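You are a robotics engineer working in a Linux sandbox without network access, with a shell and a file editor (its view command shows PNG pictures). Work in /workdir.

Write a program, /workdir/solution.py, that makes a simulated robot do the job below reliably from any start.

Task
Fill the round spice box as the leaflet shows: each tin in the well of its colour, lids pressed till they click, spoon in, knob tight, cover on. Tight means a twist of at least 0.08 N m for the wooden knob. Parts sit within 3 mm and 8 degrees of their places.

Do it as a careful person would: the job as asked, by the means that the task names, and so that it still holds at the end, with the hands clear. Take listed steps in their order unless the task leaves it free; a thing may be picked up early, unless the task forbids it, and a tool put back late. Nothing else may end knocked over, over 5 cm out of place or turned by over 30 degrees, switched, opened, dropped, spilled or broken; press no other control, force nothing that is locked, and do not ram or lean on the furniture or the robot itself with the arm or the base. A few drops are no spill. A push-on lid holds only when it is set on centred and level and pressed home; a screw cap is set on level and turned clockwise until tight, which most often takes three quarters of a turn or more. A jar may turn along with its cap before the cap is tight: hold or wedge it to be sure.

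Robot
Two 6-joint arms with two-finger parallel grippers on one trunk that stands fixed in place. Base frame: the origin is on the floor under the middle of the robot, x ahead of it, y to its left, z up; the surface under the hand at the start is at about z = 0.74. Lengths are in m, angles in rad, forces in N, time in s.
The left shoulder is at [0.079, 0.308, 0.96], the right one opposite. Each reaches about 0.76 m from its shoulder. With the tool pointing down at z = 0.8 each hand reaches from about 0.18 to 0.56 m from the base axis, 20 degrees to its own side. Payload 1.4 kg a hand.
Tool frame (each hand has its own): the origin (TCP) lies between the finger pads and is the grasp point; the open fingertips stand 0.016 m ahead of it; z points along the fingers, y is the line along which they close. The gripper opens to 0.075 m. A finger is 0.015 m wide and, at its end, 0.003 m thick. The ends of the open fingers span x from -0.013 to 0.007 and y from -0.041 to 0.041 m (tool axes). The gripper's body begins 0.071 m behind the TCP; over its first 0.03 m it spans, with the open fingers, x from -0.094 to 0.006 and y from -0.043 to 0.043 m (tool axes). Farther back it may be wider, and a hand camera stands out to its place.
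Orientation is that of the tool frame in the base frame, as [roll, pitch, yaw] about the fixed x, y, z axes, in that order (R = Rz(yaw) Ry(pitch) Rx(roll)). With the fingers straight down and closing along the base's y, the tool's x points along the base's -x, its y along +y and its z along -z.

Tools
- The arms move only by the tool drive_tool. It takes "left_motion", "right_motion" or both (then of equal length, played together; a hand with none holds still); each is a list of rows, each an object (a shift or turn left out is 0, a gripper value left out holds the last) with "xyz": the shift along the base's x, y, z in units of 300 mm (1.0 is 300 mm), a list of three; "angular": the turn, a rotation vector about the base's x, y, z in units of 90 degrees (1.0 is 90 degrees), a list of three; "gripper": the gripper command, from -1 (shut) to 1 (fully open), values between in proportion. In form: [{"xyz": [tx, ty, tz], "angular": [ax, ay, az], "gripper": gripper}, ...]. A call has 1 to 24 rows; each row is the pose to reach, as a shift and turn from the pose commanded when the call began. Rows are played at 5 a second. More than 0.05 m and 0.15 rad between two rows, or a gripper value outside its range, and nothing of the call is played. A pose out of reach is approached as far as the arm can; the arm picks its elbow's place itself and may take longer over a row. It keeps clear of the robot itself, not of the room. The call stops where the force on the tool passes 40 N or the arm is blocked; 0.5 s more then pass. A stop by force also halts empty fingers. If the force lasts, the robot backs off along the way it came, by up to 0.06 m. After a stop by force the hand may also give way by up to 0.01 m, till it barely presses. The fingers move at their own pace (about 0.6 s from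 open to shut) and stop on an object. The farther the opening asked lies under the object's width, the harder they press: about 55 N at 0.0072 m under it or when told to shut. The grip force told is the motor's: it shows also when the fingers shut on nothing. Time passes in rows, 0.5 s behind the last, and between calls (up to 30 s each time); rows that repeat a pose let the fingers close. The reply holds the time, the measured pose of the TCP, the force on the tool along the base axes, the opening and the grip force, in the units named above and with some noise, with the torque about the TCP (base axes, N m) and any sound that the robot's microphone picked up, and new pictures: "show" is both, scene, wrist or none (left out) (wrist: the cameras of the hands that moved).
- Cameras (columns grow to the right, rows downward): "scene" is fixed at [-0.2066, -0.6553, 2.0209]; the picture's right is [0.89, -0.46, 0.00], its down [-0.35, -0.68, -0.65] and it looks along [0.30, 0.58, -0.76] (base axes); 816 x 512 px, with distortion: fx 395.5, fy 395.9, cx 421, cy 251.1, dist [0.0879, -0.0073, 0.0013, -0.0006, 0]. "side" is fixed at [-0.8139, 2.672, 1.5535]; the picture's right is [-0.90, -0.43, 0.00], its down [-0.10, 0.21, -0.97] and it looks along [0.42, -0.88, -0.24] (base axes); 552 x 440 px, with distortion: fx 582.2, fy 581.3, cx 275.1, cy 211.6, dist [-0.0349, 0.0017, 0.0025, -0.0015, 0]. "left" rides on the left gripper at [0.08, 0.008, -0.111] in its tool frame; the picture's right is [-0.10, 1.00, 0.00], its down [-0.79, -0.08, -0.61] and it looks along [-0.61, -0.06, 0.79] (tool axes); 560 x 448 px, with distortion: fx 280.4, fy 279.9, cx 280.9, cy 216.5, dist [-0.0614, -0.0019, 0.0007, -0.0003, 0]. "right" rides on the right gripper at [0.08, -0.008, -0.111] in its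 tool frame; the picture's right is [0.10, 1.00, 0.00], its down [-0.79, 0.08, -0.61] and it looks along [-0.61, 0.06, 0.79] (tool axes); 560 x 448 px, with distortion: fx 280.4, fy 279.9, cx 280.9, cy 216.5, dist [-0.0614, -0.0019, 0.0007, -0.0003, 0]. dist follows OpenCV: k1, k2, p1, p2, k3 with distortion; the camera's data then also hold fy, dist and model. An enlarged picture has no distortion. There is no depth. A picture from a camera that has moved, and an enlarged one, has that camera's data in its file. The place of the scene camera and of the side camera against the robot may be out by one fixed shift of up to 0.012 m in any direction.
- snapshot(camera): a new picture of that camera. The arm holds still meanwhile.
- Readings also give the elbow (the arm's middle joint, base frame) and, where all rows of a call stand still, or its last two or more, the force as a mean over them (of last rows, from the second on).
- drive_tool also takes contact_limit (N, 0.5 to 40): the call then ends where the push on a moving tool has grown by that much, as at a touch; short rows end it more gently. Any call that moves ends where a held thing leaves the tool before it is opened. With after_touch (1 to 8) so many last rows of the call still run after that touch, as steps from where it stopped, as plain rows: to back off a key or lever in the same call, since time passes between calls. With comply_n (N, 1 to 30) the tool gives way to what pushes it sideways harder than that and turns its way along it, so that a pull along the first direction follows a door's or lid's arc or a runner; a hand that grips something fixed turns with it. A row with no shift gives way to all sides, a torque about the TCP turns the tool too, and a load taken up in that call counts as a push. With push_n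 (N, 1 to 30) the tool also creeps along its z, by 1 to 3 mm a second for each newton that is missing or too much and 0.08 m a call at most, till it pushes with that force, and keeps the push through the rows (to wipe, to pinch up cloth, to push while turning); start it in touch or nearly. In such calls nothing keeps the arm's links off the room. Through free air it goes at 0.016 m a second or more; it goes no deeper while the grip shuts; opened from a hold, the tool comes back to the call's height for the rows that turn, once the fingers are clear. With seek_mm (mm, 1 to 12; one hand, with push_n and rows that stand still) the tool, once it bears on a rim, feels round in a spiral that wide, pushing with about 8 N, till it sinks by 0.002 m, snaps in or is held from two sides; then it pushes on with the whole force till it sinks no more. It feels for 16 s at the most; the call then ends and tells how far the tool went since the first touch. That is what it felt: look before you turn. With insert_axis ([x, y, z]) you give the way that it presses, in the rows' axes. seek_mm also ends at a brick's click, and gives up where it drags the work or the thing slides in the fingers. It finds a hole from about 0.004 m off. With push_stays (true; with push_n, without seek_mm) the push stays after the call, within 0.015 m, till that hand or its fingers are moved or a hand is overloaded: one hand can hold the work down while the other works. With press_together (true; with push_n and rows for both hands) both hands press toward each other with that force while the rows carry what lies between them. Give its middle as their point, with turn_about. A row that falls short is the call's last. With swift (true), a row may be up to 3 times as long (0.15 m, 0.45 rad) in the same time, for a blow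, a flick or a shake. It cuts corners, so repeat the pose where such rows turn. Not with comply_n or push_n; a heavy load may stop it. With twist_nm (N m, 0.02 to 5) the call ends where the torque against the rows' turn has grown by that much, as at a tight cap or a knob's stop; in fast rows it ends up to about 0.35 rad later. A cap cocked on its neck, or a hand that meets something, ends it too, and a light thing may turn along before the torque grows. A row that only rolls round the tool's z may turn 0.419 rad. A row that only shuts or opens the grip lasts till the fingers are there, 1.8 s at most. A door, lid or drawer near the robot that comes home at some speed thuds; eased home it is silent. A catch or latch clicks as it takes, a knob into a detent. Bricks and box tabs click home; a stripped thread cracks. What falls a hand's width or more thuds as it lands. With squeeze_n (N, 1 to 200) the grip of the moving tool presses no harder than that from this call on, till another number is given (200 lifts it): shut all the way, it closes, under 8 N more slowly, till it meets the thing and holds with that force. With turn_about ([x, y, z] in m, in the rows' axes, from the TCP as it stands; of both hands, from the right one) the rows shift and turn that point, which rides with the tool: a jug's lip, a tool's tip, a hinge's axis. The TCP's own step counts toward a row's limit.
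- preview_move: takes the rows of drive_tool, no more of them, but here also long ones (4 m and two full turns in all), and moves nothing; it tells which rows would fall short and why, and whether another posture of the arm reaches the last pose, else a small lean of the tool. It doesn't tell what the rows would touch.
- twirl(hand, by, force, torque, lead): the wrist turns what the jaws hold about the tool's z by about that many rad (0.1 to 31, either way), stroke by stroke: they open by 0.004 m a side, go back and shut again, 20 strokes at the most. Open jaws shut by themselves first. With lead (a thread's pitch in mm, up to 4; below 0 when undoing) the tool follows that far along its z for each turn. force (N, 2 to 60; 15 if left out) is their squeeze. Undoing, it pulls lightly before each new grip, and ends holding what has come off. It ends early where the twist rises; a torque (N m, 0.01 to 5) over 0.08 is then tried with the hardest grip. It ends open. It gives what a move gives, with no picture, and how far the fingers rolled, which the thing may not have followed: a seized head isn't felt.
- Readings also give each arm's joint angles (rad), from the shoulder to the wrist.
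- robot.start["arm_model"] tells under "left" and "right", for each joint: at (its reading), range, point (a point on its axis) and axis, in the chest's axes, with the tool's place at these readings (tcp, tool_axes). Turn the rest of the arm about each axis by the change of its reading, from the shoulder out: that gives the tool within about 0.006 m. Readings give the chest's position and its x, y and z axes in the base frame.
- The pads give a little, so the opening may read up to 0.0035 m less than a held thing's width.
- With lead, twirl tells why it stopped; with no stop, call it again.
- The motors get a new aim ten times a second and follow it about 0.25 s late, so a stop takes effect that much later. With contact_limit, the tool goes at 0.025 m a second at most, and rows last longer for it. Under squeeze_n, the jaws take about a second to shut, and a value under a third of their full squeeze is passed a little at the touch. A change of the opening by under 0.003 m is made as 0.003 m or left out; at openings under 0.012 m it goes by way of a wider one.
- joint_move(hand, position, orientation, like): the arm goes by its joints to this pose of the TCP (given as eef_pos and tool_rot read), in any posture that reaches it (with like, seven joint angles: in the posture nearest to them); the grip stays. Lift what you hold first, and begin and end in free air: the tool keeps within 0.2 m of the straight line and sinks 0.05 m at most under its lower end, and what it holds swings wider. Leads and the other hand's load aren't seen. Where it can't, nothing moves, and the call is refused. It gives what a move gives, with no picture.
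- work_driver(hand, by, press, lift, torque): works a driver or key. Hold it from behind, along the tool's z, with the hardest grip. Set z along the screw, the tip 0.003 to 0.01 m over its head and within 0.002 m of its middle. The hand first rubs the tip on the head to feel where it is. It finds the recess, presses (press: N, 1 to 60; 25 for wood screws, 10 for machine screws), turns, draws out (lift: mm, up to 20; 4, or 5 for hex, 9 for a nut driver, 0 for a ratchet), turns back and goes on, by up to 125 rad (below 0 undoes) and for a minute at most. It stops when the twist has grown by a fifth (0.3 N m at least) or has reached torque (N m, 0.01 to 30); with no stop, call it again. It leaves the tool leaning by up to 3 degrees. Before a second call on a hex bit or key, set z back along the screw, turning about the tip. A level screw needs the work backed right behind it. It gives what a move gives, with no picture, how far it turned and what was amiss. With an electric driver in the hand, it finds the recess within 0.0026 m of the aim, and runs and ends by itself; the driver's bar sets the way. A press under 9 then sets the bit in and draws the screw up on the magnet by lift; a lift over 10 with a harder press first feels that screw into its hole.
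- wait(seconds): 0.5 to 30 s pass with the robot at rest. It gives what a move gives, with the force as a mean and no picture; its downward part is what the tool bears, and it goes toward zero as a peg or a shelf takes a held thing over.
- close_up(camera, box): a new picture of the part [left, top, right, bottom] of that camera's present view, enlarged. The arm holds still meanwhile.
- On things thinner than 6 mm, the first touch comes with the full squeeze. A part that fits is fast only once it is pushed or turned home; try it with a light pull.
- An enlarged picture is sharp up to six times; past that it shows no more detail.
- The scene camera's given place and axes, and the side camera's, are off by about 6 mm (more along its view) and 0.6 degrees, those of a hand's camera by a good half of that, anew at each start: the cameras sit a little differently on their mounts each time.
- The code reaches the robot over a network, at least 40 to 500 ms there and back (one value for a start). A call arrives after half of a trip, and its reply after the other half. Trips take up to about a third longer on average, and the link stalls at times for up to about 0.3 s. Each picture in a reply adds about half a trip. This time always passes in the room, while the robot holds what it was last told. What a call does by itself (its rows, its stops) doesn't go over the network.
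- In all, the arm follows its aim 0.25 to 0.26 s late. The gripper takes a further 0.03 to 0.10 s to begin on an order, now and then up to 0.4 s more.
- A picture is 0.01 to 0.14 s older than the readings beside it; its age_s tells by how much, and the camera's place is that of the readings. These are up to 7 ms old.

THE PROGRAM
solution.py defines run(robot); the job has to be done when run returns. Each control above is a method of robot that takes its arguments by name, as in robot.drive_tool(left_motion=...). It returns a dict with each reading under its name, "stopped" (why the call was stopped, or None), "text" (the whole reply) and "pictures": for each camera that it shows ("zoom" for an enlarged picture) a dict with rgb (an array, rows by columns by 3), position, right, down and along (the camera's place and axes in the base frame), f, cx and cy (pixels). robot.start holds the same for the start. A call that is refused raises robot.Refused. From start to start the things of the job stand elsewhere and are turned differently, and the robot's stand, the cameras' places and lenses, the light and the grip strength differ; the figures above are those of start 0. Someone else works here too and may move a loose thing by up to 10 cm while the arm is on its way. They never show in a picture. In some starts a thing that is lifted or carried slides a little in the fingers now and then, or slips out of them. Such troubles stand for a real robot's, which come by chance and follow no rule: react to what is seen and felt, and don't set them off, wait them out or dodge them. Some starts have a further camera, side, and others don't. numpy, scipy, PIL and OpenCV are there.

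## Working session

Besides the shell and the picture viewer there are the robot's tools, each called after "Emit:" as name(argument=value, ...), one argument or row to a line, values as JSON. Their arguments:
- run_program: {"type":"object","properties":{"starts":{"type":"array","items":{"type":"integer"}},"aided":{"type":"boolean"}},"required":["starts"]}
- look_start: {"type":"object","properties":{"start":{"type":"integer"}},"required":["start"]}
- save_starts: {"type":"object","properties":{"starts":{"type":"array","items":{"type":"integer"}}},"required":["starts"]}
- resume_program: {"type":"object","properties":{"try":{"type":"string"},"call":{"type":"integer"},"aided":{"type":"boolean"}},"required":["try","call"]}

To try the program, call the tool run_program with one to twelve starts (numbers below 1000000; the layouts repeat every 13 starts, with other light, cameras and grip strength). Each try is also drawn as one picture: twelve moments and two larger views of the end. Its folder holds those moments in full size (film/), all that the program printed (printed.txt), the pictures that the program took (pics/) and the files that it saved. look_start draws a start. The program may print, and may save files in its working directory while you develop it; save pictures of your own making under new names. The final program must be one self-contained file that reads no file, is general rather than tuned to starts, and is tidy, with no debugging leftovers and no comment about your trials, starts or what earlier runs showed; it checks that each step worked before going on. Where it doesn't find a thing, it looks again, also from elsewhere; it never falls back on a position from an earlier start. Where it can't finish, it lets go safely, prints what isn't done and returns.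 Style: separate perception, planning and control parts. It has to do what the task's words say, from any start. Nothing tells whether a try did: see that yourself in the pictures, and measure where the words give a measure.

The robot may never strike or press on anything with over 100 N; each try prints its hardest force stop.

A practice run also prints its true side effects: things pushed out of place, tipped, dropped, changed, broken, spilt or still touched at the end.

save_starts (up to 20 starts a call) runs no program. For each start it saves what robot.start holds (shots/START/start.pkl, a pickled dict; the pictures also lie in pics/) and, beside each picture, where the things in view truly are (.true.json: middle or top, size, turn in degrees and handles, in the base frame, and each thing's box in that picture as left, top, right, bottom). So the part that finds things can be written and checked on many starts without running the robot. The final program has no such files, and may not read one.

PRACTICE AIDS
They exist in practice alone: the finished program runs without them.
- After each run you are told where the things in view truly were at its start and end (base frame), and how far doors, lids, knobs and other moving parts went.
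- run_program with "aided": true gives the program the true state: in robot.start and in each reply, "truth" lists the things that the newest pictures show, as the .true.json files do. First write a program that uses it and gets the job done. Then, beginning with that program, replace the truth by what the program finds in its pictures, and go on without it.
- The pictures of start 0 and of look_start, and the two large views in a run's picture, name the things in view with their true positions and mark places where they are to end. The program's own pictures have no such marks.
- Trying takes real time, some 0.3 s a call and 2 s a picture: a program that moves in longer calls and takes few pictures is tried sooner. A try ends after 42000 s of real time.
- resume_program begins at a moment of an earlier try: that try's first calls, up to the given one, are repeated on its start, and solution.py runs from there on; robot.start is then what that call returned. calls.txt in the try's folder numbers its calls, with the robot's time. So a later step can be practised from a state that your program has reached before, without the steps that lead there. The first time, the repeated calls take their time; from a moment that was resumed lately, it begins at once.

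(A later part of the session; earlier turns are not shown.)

View /workdir/v/a.png

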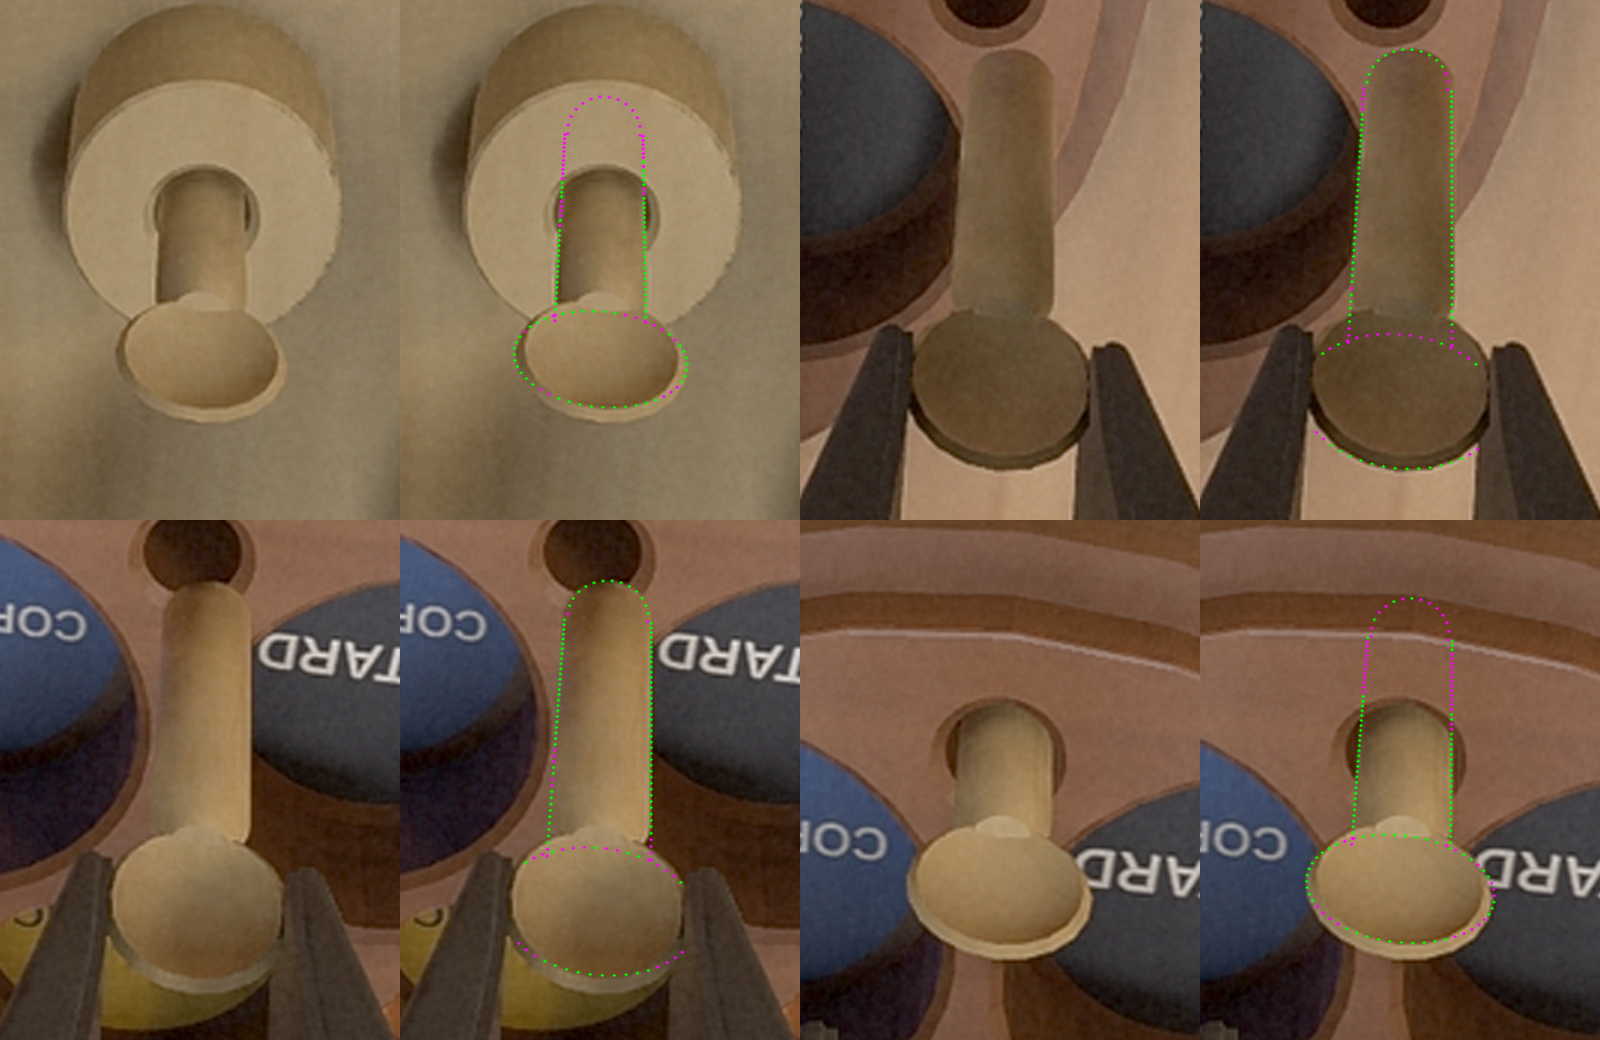

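```bash
cd /workdir && wc -l src/*.py && cat src/00_head.py src/10_shapes.py
```

```text
  100 src/00_head.py
  224 src/10_shapes.py
  293 src/20_fit.py
  155 src/22_find.py
  325 src/30_plan.py
  236 src/40_arm.py
  139 src/45_crew.py
  181 src/50_job.py
 1653 total
"""Fill the round spice box: tins, lids, spoon, knob, cover.

The file has four parts.  Geometry holds the known shapes of the parts and of the robot.
Perception finds those shapes in the hand cameras' pictures.  Planning chooses hands, grasps
and paths.  Control moves the soft arms, and does and checks each step of the job.
"""
import math
from dataclasses import dataclass
from functools import cache, cached_property
from itertools import product

import cv2
import numpy as np
from scipy.optimize import least_squares, linear_sum_assignment
from scipy.spatial import ConvexHull
from scipy.spatial.transform import Rotation

MM = 0.001
DEG = np.pi / 180
UP = np.array([0.0, 0.0, 1.0])


# ======================================================================================
# Geometry
# ======================================================================================

def turn(vector):
    """Rotation matrix of a rotation vector."""
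    return cv2.Rodrigues(np.array(vector, float))[0]


def turn_of(matrix):
    """Rotation vector of a rotation matrix."""
    return Rotation.from_matrix(matrix).as_rotvec()


def turn_between(a, b):
    """Shortest rotation vector that takes the unit vector a to b."""
    axis = np.cross(a, b)
    return axis / max(np.linalg.norm(axis), 1e-12) * np.arctan2(np.linalg.norm(axis), a @ b)


def wrap(angle):
    return (angle + np.pi) % (2 * np.pi) - np.pi


def heading(vector):
    return np.arctan2(vector[1], vector[0])


def level(angle):
    """Horizontal unit vector of that heading."""
    return np.array([np.cos(angle), np.sin(angle), 0.0])


def apart(a, b):
    """Horizontal distance."""
    return np.hypot(a[0] - b[0], a[1] - b[1])


class Pose:
    """A rigid frame with origin p and axes R."""

    def __init__(self, p=(0.0, 0.0, 0.0), R=np.eye(3)):
        self.p, self.R = np.array(p, float), np.array(R, float)

    def __matmul__(self, other):
        return Pose(self.p + self.R @ other.p, self.R @ other.R)

    def inverse(self):
        return Pose(-self.p @ self.R, self.R.T)

    def place(self, points):
        return np.asarray(points) @ self.R.T + self.p

    def local(self, points):
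        return (np.asarray(points) - self.p) @ self.R

    def moved(self, shift, rotation=(0.0, 0.0, 0.0)):
        """Shifted, and turned about its own origin."""
        return Pose(self.p + shift, turn(rotation) @ self.R)

    def raised(self, height):
        return Pose(self.p + height * UP, self.R)

    def toward(self, other, share):
        return self.moved(share * (other.p - self.p), share * turn_of(other.R @ self.R.T))

    @property
    def axis(self):
        return self.R[:, 2]

    @property
    def lean(self):
        return np.arccos(np.clip(self.R[2, 2], -1, 1))

    @property
    def yaw(self):
        return heading(self.R[:, 0])


def table(rows, columns):
    """Rows of lengths in mm as an array in m."""
    return np.array(rows, float).reshape(-1, columns) * MM


class Shape:
    """A kind of part, in a frame at the middle of its foot with z up.  Lengths are given in mm.

    solids, clear: opaque and clear tubes (x, y, inner radius, outer radius, bottom, top)
    rings: level circles that show as edges (x, y, radius, z)
    walls: upright cylinders whose sides show as edges (x, y, radius, bottom, top)
    discs: upright circles that face along y (radius, y, z)
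    """

    def __init__(self, name, solids, rings, walls=(), clear=(), discs=(), has_yaw=False):
        self.name, self.has_yaw = name, has_yaw
        self.solids = table(solids, 6)
        self.bulk = np.vstack([self.solids, table(clear, 6)])
        self.rings, self.walls, self.discs = table(rings, 4), table(walls, 5), table(discs, 3)
        self.radius = np.max(np.hypot(*self.bulk[:, :2].T) + self.bulk[:, 3])
        self.height = self.bulk[:, 5].max()

    def edges(self, eye, spacing):
        """Points on the edges as seen from eye, and the edges' directions there."""
        points, along = [], []
        circles = [((x, y, z), r, np.eye(3)[:2]) for x, y, r, z in self.rings]
        circles += [((0, y, z), r, np.eye(3)[::2]) for r, y, z in self.discs]
        for centre, radius, axes in circles:
            count = max(12, int(2 * np.pi * radius / spacing))
            angle = 2 * np.pi * np.arange(count) / count
            points.append(centre + radius * np.c_[np.cos(angle), np.sin(angle)] @ axes)
            along.append(np.c_[-np.sin(angle), np.cos(angle)] @ axes)
        for x, y, radius, bottom, top in self.walls:
            to_eye = eye - (x, y, 0)
            spread = np.arccos(min(1.0, radius / max(np.hypot(*to_eye[:2]), 1e-6)))
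            count = max(2, int((top - bottom) / spacing))
            heights = bottom + (top - bottom) * (np.arange(count) + 0.5) / count
            for side in (-1, 1) if spread > 0.3 else ():
                foot = (x, y, 0) + radius * level(heading(to_eye) + side * spread)
                points.append(foot + heights[:, None] * UP)
                along.append(np.tile(UP, (count, 1)))
        return np.vstack(points), np.vstack(along)

    @cached_property
    def skin(self):
        """Points on the outside, for checks of clearance."""
        points = []
        for x, y, _, radius, bottom, top in self.bulk:
            angle = np.linspace(0, 2 * np.pi, int(8 + radius / (1.5 * MM)), endpoint=False)
            points += [np.c_[x + radius * np.cos(angle), y + radius * np.sin(angle), z + 0 * angle]
                       for z in (bottom, top)]
        return np.vstack(points)


WELLS = [(0.0, 0.0)] + [tuple(58 * level(a * DEG)[:2]) for a in range(30, 360, 60)]
SPOON_HOLE = (-75.5, 0.0)

BOX = Shape(
    "box",
    solids=[(0, 0, 0, 94.5, 0, 6), (0, 0, 84, 95, 0, 22), (0, 0, 85, 88.5, 0, 29.7)]
    + [(*w, 25.5, 32, 0, 28.5) for w in WELLS] + [(*w, 27, 31, 0, 30) for w in WELLS],
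    rings=[(0, 0, 94.4, 0), (0, 0, 94.8, 21.9), (0, 0, 88.55, 21.95), (0, 0, 88.45, 29.65),
           (*SPOON_HOLE, 5, 28.5), (*SPOON_HOLE, 6.6, 30)]
    + [(*w, r, z) for w in WELLS for r, z in ((25.45, 28.45), (27, 30), (23, 6.3))],
    walls=[(0, 0, 95, 0, 22)], has_yaw=True)
TIN = Shape(
    "tin",
    solids=[(0, 0, 23.2, 25, 0, 41.8), (0, 0, 0, 24, 0, 28)],
    rings=[(0, 0, 24.6, 41.8), (0, 0, 23.2, 41.85), (0, 0, 24.95, 0.7)],
    walls=[(0, 0, 25, 1, 41)])
LID = Shape(
    "lid",
    solids=[(0, 0, 0, 7.5, 8, 20.5), (0, 0, 0, 6, 8, 22)], clear=[(0, 0, 0, 25.5, 0, 8)],
    rings=[(0, 0, 25.5, 8), (0, 0, 25.5, 5), (0, 0, 20.5, 0), (0, 0, 7.5, 8.05),
           (0, 0, 7.47, 20.45), (0, 0, 6, 22)],
    walls=[(0, 0, 7.45, 8, 20.5)])
KNOB = Shape(
    "knob",
    solids=[(0, 0, 0, 11.6, 0, 16), (0, 0, 0, 15, 15.8, 26), (0, 0, 0, 11, 26, 30)],
    rings=[(0, 0, 11.5, 0.2), (0, 0, 15, 15.9), (0, 0, 15, 25.9), (0, 0, 11, 30)],
    walls=[(0, 0, 11.6, 0, 15), (0, 0, 15, 16, 26)])
COVER = Shape(
    "cover",
    solids=[(0, 0, 91.2, 95, 0, 49.5), (0, 0, 0, 9, 49.5, 50.7), (0, 0, 0, 2.7, 49.5, 61.7)],
    clear=[(0, 0, 0, 91, 46, 49.5)],
    rings=[(0, 0, 95, 0.3), (0, 0, 94.8, 49.4), (0, 0, 91.2, 49.7), (0, 0, 89.8, 0.6),
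           (0, 0, 8.95, 50.7), (0, 0, 3, 51.1), (0, 0, 1.9, 61.7)],
    walls=[(0, 0, 95, 0, 49), (0, 0, 2.95, 51, 61)])
HOLDER = Shape(
    "spoon holder",
    solids=[(0, 0, 5.3, 15, 0, 19.8), (0, 0, 0, 4, 0, 42)],
    rings=[(0, 0, 15, 0), (0, 0, 14.7, 19.9), (0, 0, 5.2, 19.6)],
    walls=[(0, 0, 15, 0, 20)])
SPOON = Shape(
    "spoon",
    solids=[(0, 0, 0, 4.5, 0, 42.5)], clear=[(0, 0, 0, 8, 42.5, 59)],
    rings=[(0, 0, 4.2, 0.3)], walls=[(0, 0, 4.5, 1, 42)], discs=[(8.2, 1.8, 50.4)], has_yaw=True)
LEAFLET = Shape(
    "leaflet", rings=[],
    solids=[(x, y, 0, 24, 0, top) for x, top in ((18, 90), (48, 200), (80, 300))
            for y in range(-195, 196, 30)])
PARTS = {COVER: 1, TIN: 7, HOLDER: 1, KNOB: 1, LID: 7}    # what is to be found, large things first

# Where parts belong, each in the frame of what takes it.
WELL_SEATS = [Pose(np.r_[well, 6] * MM) for well in WELLS]
LID_SEAT = Pose(37 * MM * UP)
SPOON_SEAT = Pose(np.r_[SPOON_HOLE, 6] * MM, turn(90 * DEG * UP))
KNOB_SEAT = Pose(51 * MM * UP)
COVER_SEAT = Pose(22 * MM * UP)


@dataclass(eq=False)
class Thing:
    """A part and where it is believed to be."""
    shape: Shape
    pose: Pose
    name: str = ""
    colour: np.ndarray = None
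    seat: "Thing" = None        # what it has been fitted to

    def __str__(self):
        return self.name or self.shape.name

    def tubes(self, rows):
        """The given tubes of its shape where they stand, taken as upright."""
        bottom = self.pose.place(rows[:, [0, 1, 4]])
        top = self.pose.place(rows[:, [0, 1, 5]])
        return np.c_[(bottom[:, :2] + top[:, :2]) / 2, rows[:, 2:4], bottom[:, 2], top[:, 2]]


# The gripper, in the tool frame.  A finger is given by cuts across it: z, x of its far edge, and
# its thickness; its edge on the camera's side is straight.
FINGER_FRONT = 6.5 * MM
FINGER_CUTS = table([(16, -6, 2.7), (-12, -30, 7.4), (-30, -46, 15), (-42, -62, 21), (-53, -94, 27),
                     (-71, -94, 30)], 3)
FINGER_OUTLINE = table([(6.5, 14.9, -30), (6.5, 7.4, -12.2), (6, 2.7, 15.6), (6, 0, 15.6),
                        (-5.6, -0.15, 15.3), (-27, 0.3, -9.6)], 3)
PALM = table([(-94, 6, -43, 43, -95, -71), (-72, -14, -30, 30, -200, -95)], 6)
CAMERA_ARM = table([(-14, 70, -14, 14, -119, -107), (66, 92, -20, 20, -126, -99)], 6)
LENS = np.array([0.081, 0.0, -0.111])
PINCH = np.array([1.5, 0.0, 10.0]) * MM     # the point between the pads that holds a part
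OPEN = 75 * MM
DOWN = np.diag([-1.0, 1.0, -1.0])


def finger_corners(width, side, cuts):
    return np.array([(x, side * (width / 2 + y), z) for z, far, thick in cuts
                     for x in (FINGER_FRONT, far) for y in (0, thick)])


@cache
def gripper_hulls(width):
    """The gripper as convex pieces, each as the planes that bound it."""
    pieces = [finger_corners(width, side, cuts) for side in (-1, 1)
              for cuts in (FINGER_CUTS[:2], FINGER_CUTS[1:4], FINGER_CUTS[3:])]
    pieces += [list(product(*block.reshape(3, 2))) for block in PALM]
    return [np.unique(ConvexHull(piece).equations.round(6), axis=0) for piece in pieces]


@cache
def gripper_skin(width):
    """Points on the gripper's outside: those of the fingertips, and those of the rest."""
    points = []
    for z in np.r_[16:-10:-4, -14:-72:-8] * MM:
        far, thick = (np.interp(-z, -FINGER_CUTS[:, 0], FINGER_CUTS[:, k]) for k in (1, 2))
        for x in np.linspace(far, FINGER_FRONT, 5 if z > -10 * MM else 8):
            points += [(x, side * (width / 2 + y), z) for side in (-1, 1) for y in (0, thick)]
    for block in np.vstack([PALM, CAMERA_ARM]):
        points += product(*(np.linspace(a, b, 2 + int((b - a) / (25 * MM)))
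                            for a, b in block.reshape(3, 2)))
    return np.array(points)


# The arms.  Joints: heading, shoulder, elbow, wrist pitch, wrist yaw, roll.
ARM_BASE = {"left": np.array([0.06, 0.3, 0.96]), "right": np.array([0.06, -0.3, 0.96])}
SHOULDER, UPPER_ARM, FOREARM, WRIST, ELBOW_CRANK = 0.02, 0.264, 0.2523, 0.0741, 0.2402
TCP_FROM_WRIST = np.array([0.044, 0.0, 0.166])
JOINT_LOW = np.array([-2.5, -1.536, ELBOW_CRANK, -1.536, -1.536, -2.059])
JOINT_HIGH = np.array([2.5, 2.059, 3.054, 1.536, 1.536, 2.059])
JOINT_RESERVE = np.array([5, 5, 17, 5, 5, 6]) * DEG
STAND_FRONT, STAND_SIDE, STAND_TOP = 0.156, 0.445, 0.855
COUNTER = 0.74


def arm_chain(hand, q):
    """A point on each joint's axis, the axes, and the pose of the tool."""
    out, side = level(q[0]), level(q[0] + np.pi / 2)
    points = [ARM_BASE[hand], ARM_BASE[hand] + SHOULDER * out]
    pitch = q[1] + q[2] + q[3]
    for length, angle in ((UPPER_ARM, q[1]), (FOREARM, q[1] + q[2] - ELBOW_CRANK), (WRIST, pitch)):
        points.append(points[-1] + length * (np.sin(angle) * out + np.cos(angle) * UP))
    wrist = turn(pitch * side) @ turn(q[0] * UP)
    R = wrist @ turn((q[4], 0, 0)) @ turn(q[5] * UP)
    return (np.array(points + points[-1:]), np.array([UP, side, side, side, wrist[:, 0], R[:, 2]]),
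            Pose(points[-1] + R @ TCP_FROM_WRIST, R))


def forward(hand, q):
    return arm_chain(hand, q)[2]


def jacobian(hand, q, point):
    """Shift of a point that rides with the tool, and its turn, for each joint."""
    points, axes, _ = arm_chain(hand, q)
    return np.vstack([np.cross(axes, point - points).T, axes.T])


def inverse(hand, pose):
    """Joint angles for a tool pose; beyond the reach, those of the stretched arm."""
    x, y, z = pose.p - pose.R @ TCP_FROM_WRIST - ARM_BASE[hand]
    course = math.atan2(y, x)
    out = math.cos(course) * pose.R[0] + math.sin(course) * pose.R[1]
    side = math.cos(course) * pose.R[1] - math.sin(course) * pose.R[0]
    pitch = math.atan2(out[2], pose.R[2, 2]) % (2 * np.pi)
    r = math.hypot(x, y) - SHOULDER - WRIST * math.sin(pitch)
    z -= WRIST * math.cos(pitch)
    cosine = (r * r + z * z - UPPER_ARM ** 2 - FOREARM ** 2) / (2 * UPPER_ARM * FOREARM)
    bend = math.acos(max(-1.0, min(1.0, cosine)))
    shoulder = math.atan2(r, z) - math.atan2(FOREARM * math.sin(bend),
                                             UPPER_ARM + FOREARM * math.cos(bend))
    elbow = bend + ELBOW_CRANK
    return np.array([course, shoulder, elbow, pitch - shoulder - elbow,
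                     -math.asin(max(-1.0, min(1.0, side[2]))), math.atan2(side[0], side[1])])
```

```bash
cd /workdir && cat src/20_fit.py
```

```text
# ======================================================================================
# Perception
# ======================================================================================

class View:
    """A picture, with the pose of its camera (x right, y down, z along)."""

    def __init__(self, picture, pose, tool=None, width=OPEN):
        self.picture, self.pose, self.tool, self.width = picture, pose, tool, width
        self.rgb = picture["rgb"]
        self.focal = np.array([picture["f"], picture.get("fy", picture["f"])])
        self.centre = np.array([picture["cx"], picture["cy"]])
        self.lens = np.array(picture.get("dist", np.zeros(5)), float)
        self.size = np.array(self.rgb.shape[1::-1])
        self.blurred = {}

    def pixels(self, points):
        seen = self.pose.local(points).astype(np.asarray(points).dtype)
        depth = np.maximum(seen[..., 2], 1e-3)
        x, y = seen[..., 0] / depth, seen[..., 1] / depth
        if self.lens.any():
            k1, k2, p1, p2, _ = self.lens.tolist()
            r2 = np.minimum(x * x + y * y, 2.5)
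            gain = 1 + r2 * (k1 + k2 * r2) + 2 * p1 * y + 2 * p2 * x
            x, y = x * gain + p2 * r2, y * gain + p1 * r2
        (fx, fy), (cx, cy) = self.focal.tolist(), self.centre.tolist()
        return np.stack([x * fx + cx, y * fy + cy], -1)

    def inside(self, points, border=4):
        pixels = self.pixels(points)
        return np.all((pixels > border) & (pixels < self.size - 1 - border), -1)

    def scale(self, point):
        """Pixels per metre at that point."""
        return self.focal[0] / max(self.pose.local(point)[2], 0.03)

    def shows(self, points, others=()):
        """Which points are in the picture, and hidden neither by the gripper nor by others."""
        shown = self.inside(points)
        if others and shown.any():
            tubes = np.vstack([thing.tubes(thing.shape.solids) for thing in others])
            shown[shown] = ~behind_tubes(points[shown], self.pose.p, tubes, 0.0)
        if self.tool is not None and shown.any():
            shown[shown] = ~behind_hulls(self.tool.local(points[shown]), self.tool.local(self.pose.p),
                                         gripper_hulls(round(self.width, 3)))
        return shown

    def rays(self, pixels):
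        optics = np.array([[self.focal[0], 0, self.centre[0]], [0, self.focal[1], self.centre[1]],
                           [0, 0, 1]])
        flat = cv2.undistortPoints(np.reshape(pixels, (-1, 1, 2)).astype(float), optics, self.lens)
        return np.c_[flat[:, 0], np.ones(len(flat))] @ self.pose.R.T

    @cached_property
    def gripper_mask(self):
        """The pixels that show the gripper."""
        columns, rows = self.size // 4
        pixels = np.stack(np.meshgrid(np.arange(columns), np.arange(rows)), -1) * 4 + 1.5
        eye = self.tool.local(self.pose.p)
        hidden = behind_hulls(eye + self.rays(pixels) @ self.tool.R, eye,
                              gripper_hulls(round(self.width, 3)), 1.2 * MM)
        return cv2.resize(hidden.reshape(rows, columns).astype(np.uint8), tuple(self.size)) > 0

    def colours(self, points):
        return sample(cv2.GaussianBlur(self.rgb, (0, 0), 1.0), self.pixels(points)[None])[0] + 1.0

    @cached_property
    def warmth(self):
        """How far from white each pixel is; not a number on the gripper."""
        smooth = cv2.GaussianBlur(self.rgb.astype(np.float32), (0, 0), 1.0)
        return np.where(self.gripper_mask, np.nan, 1 - smooth.min(2) / (smooth.max(2) + 20))

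    def probe(self, image, points):
        """An image's values at rows of points; not a number outside the picture."""
        pixels = self.pixels(points).astype(np.float32)
        return cv2.remap(image, pixels, None, cv2.INTER_NEAREST, borderValue=np.nan)

    @cached_property
    def tone(self):
        """The picture on a scale where the grain is about even."""
        return cv2.GaussianBlur(16 * np.sqrt(self.rgb.astype(np.float32) + 4), (0, 0), 0.8)

    @cached_property
    def slopes(self):
        smooth = cv2.GaussianBlur(self.tone, (0, 0), 0.6)
        gx, gy = (cv2.Sobel(smooth, -1, *order, scale=1 / 8) for order in ((1, 0), (0, 1)))
        return (gx * gx - gy * gy).sum(2), 2 * (gx * gy).sum(2)

    @cached_property
    def grain(self):
        """The slope of tone that a plain surface shows."""
        return max(0.3, float(np.sqrt(np.percentile(np.hypot(*self.slopes), 40))))

    def edge_map(self, blur):
        """Edges of even strength, as harmonics of their direction, blurred by so many pixels."""
        if not self.blurred:
            power = np.hypot(*self.slopes) + 1e-9
            weight = power / (cv2.dilate(power, np.ones((5, 5))) + (2.5 * self.grain) ** 2)
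            if self.tool is not None:
                weight *= ~self.gripper_mask
            self.blurred[0] = weight[..., None] * harmonics(*(s / power for s in self.slopes))
        if blur not in self.blurred:
            self.blurred[blur] = cv2.GaussianBlur(self.blurred[0], (0, 0), blur) * math.hypot(1, blur)
        return self.blurred[blur]


def harmonics(cos2, sin2):
    return np.stack([cos2, sin2, 0.8 * (cos2 * cos2 - sin2 * sin2), 1.6 * cos2 * sin2], -1)


def sample(image, pixels):
    return cv2.remap(image, np.asarray(pixels, np.float32), None, cv2.INTER_LINEAR)


def behind_tubes(points, eye, tubes, slack):
    """Which points are hidden from the eye by upright tubes, these made thinner by slack."""
    ray = (eye - points)[:, None]
    start = points[:, None, :2] - tubes[:, :2]
    rise = np.where(np.abs(ray[..., 2]) < 1e-9, 1e-9, ray[..., 2])
    ends = [(z - points[:, 2:]) / rise for z in (tubes[:, 4] + slack, tubes[:, 5] - slack)]
    run = (ray[..., :2] ** 2).sum(-1) + 1e-12
    nearest = -(start * ray[..., :2]).sum(-1) / run
    miss = (start ** 2).sum(-1) - nearest ** 2 * run
    outer = np.sqrt(np.maximum((tubes[:, 3] - slack) ** 2 - miss, 0) / run)
    inner = np.sqrt(np.maximum((tubes[:, 2] + slack) ** 2 * (tubes[:, 2] > 0) - miss, 0) / run)
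    enter = np.maximum(np.maximum(np.minimum(*ends), nearest - outer), 0)
    leave = np.minimum(np.minimum(np.maximum(*ends), nearest + outer), 1)
    return ((enter < leave) & ((enter < nearest - inner) | (leave > nearest + inner))).any(1)


def behind_hulls(points, eye, hulls, margin=0.7 * MM):
    """Which points are hidden from the eye by convex bodies, these grown by the margin."""
    hidden = np.zeros(len(points), bool)
    for planes in hulls:
        rate = (eye - points) @ planes[:, :3].T + 1e-12
        crossing = (margin - planes[:, 3] - points @ planes[:, :3].T) / rate
        hidden |= (np.where(rate < 0, crossing, 0).max(1).clip(0)
                   < np.where(rate > 0, crossing, 1).min(1))
    return hidden


def outline(view, shape, pose, others=(), pitch=6):
    """The edges of a shape that the view shows: points so many pixels apart, and directions."""
    eye = pose.local(view.pose.p)
    points, along = shape.edges(eye, pitch / view.scale(pose.p))
    keep = ~behind_tubes(points, eye, shape.solids, 0.35 * MM)
    points, along = pose.place(points[keep]), along[keep] @ pose.R.T
    keep = view.shows(points, others)
    return points[keep], along[keep]


def edge_normals(view, points, along):
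    step = view.pixels(points + 1e-4 * along) - view.pixels(points)
    step /= np.linalg.norm(step, axis=1, keepdims=True) + 1e-12
    return np.c_[step[:, 1], -step[:, 0]]


def support(view, placings, normals, blur):
    """How well each placing (a set of points) of an outline lies on the picture's edges."""
    wanted = harmonics(normals[:, 0] ** 2 - normals[:, 1] ** 2, 2 * normals[:, 0] * normals[:, 1])
    found = sample(view.edge_map(blur), view.pixels(placings.astype(np.float32)))
    return found.reshape(len(found), -1) @ wanted.astype(np.float32).ravel() / len(normals)


def nearest_edges(view, points, normals, span):
    """How far along its normal each point is from an edge (pixels), and how clear that edge is."""
    steps = np.arange(-span - 1.5, span + 1.6, 0.5)
    across = view.pixels(points)[:, None] + steps[:, None] * normals[:, None]
    beside = np.c_[-normals[:, 1], normals[:, 0]][:, None]
    profile = sum(sample(view.tone, across + k * beside) for k in (-3, -1.5, 0, 1.5, 3)) / 5
    slope = np.linalg.norm(profile[:, 3:-1] - profile[:, 1:-3], axis=2)
    before, here, after = slope[:, :-2], slope[:, 1:-1], slope[:, 2:]
    place = steps[3:-3] + 0.25 * (before - after) / np.minimum(before - 2 * here + after, -1e-6)
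    clear = ((here >= before) & (here > after)) * here ** 2 / (here ** 2 + (2 * view.grain) ** 2)
    best = np.arange(len(points)), np.argmax(clear / (1 + (steps[3:-3] / span) ** 2), 1)
    return np.clip(place[best], -span, span), clear[best]


def leeway(shift, rotation=0.0, axes=np.eye(3)):
    """How far a pose may be off (one standard deviation) along and about the given axes."""
    spread = np.zeros((6, 6))
    spread[:3, :3], spread[3:, 3:] = axes * shift, axes * rotation
    return spread


@dataclass
class Fit:
    pose: Pose
    match: float        # share of the outline that lies on edges
    count: int          # points of the outline that are in view
    error: np.ndarray   # standard deviation of the position


def fit_outline(view, edges_at, guess, spread, pivot):
    """The pose near the guess whose outline, edges_at(pose), best fits the picture."""
    random = np.random.default_rng(0)

    def posed(u):
        step = spread @ u
        return Pose(pivot + step[:3] + turn(step[3:]) @ (guess.p - pivot), turn(step[3:]) @ guess.R)

    def linear(u):
        """The outline at u, its normals, and how its points move with u in space and in pixels."""
        points, along = edges_at(posed(u))
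        if len(points) < 12:
            raise Unseen
        normals = edge_normals(view, points, along)
        lever = points - pivot - spread[:3] @ u
        moves = spread[:3].T[:, None] + np.cross(spread[3:].T[:, None], lever)
        rates = ((view.pixels(points + 0.01 * moves) - view.pixels(points)) * normals).sum(-1).T
        return points, normals, moves, 100 * rates

    def search():
        """A cloud of poses, narrowed down on ever sharper edge maps."""
        best, cloud = np.zeros(6), None
        for blur in (8, 4, 2, 1):
            points, normals, moves, rates = linear(best)
            strength, modes = np.linalg.eigh(rates.T @ rates / len(rates))
            if cloud is None and math.sqrt(strength[-1]) < blur / 2 and blur > 1:
                continue
            some = random.permutation(len(points))[:200]
            stride = modes / np.sqrt(strength / (0.8 * blur) ** 2 + 3)
            for _ in range(2):
                if cloud is None:
                    trial = 1.4 * random.normal(size=(2500, 6))
                else:
                    trial = np.vstack([cloud, np.repeat(cloud, 14, 0)
                                       + random.normal(size=(14 * len(cloud), 6)) @ stride.T])
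                placings = points[some] + np.tensordot(trial - best, moves[:, some], 1)
                score = support(view, placings, normals[some], blur) - 0.004 * (trial ** 2).sum(1)
                cloud = trial[np.argsort(-score)[:50]]
            best = cloud[0]
        return best

    try:
        u = search()
        for span in (3, 2, 1.5):
            points, normals, _, rates = linear(u)
            offset, clear = nearest_edges(view, points, normals, span)
            step = np.zeros(6)
            for width in (span, 0.6 * span, 0.9):
                weight = clear / (1 + ((offset - rates @ step) / width) ** 2) ** 2
                normal = rates.T @ (rates * weight[:, None]) + np.eye(6)
                step = np.linalg.solve(normal, rates.T @ (weight * offset) - u)
            u = u + step
    except Unseen:
        return Fit(guess, 0.0, 0, np.full(3, np.inf))
    match = np.mean(clear * (np.abs(offset - rates @ step) < 1.0))
    error = np.sqrt(np.diag(spread @ np.linalg.inv(normal) @ spread.T)[:3])
    return Fit(posed(u), match, len(points), error)


class Unseen(Exception):
    """Too little of an outline is in view."""


def without_spin(spread, axis):
    return np.vstack([spread[:3], spread[3:] - np.outer(axis, axis @ spread[3:])])


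def fit_shape(view, shape, guess, spread, others=()):
    if not shape.has_yaw:
        spread = without_spin(spread, guess.axis)
    return fit_outline(view, lambda pose: outline(view, shape, pose, others), guess, spread,
                       guess.place(shape.height / 2 * UP))


def fit_assembly(view, base, parts, spread, others=()):
    """Fits a base as one body with the parts that are fitted to it."""
    members = [base, *parts]
    pieces = [outline(view, thing.shape, thing.pose, [*others, *(set(members) - {thing})])
              for thing in members]
    points, along = (np.vstack(piece) for piece in zip(*pieces))
    points, along = base.pose.local(points), along @ base.pose.R
    if not base.shape.has_yaw:
        spread = without_spin(spread, base.pose.axis)
    return fit_outline(view, lambda pose: (pose.place(points), along @ pose.R.T), base.pose, spread,
                       base.pose.place(base.shape.height * UP))


def fit_fingers(view, width):
    """Where the open fingers are, in a view whose own frame is the tool's."""
    points, along = [], []
    for a, b in zip(FINGER_OUTLINE, FINGER_OUTLINE[1:]):
        length = np.linalg.norm(b - a)
        shares = np.linspace(0.15, 0.85, 4 + int(length / (1.5 * MM)))[:, None]
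        for mirror in ((1, 1, 1), (1, -1, 1)):
            points.append((a + shares * (b - a) + (0, width / 2, 0)) * mirror)
            along.append(np.tile((b - a) / length * mirror, (len(shares), 1)))
    points, along = np.vstack(points), np.vstack(along)
    return fit_outline(view, lambda pose: (pose.place(points), along), Pose(),
                       leeway(3.5 * MM, 0.15 * DEG), np.zeros(3))
```

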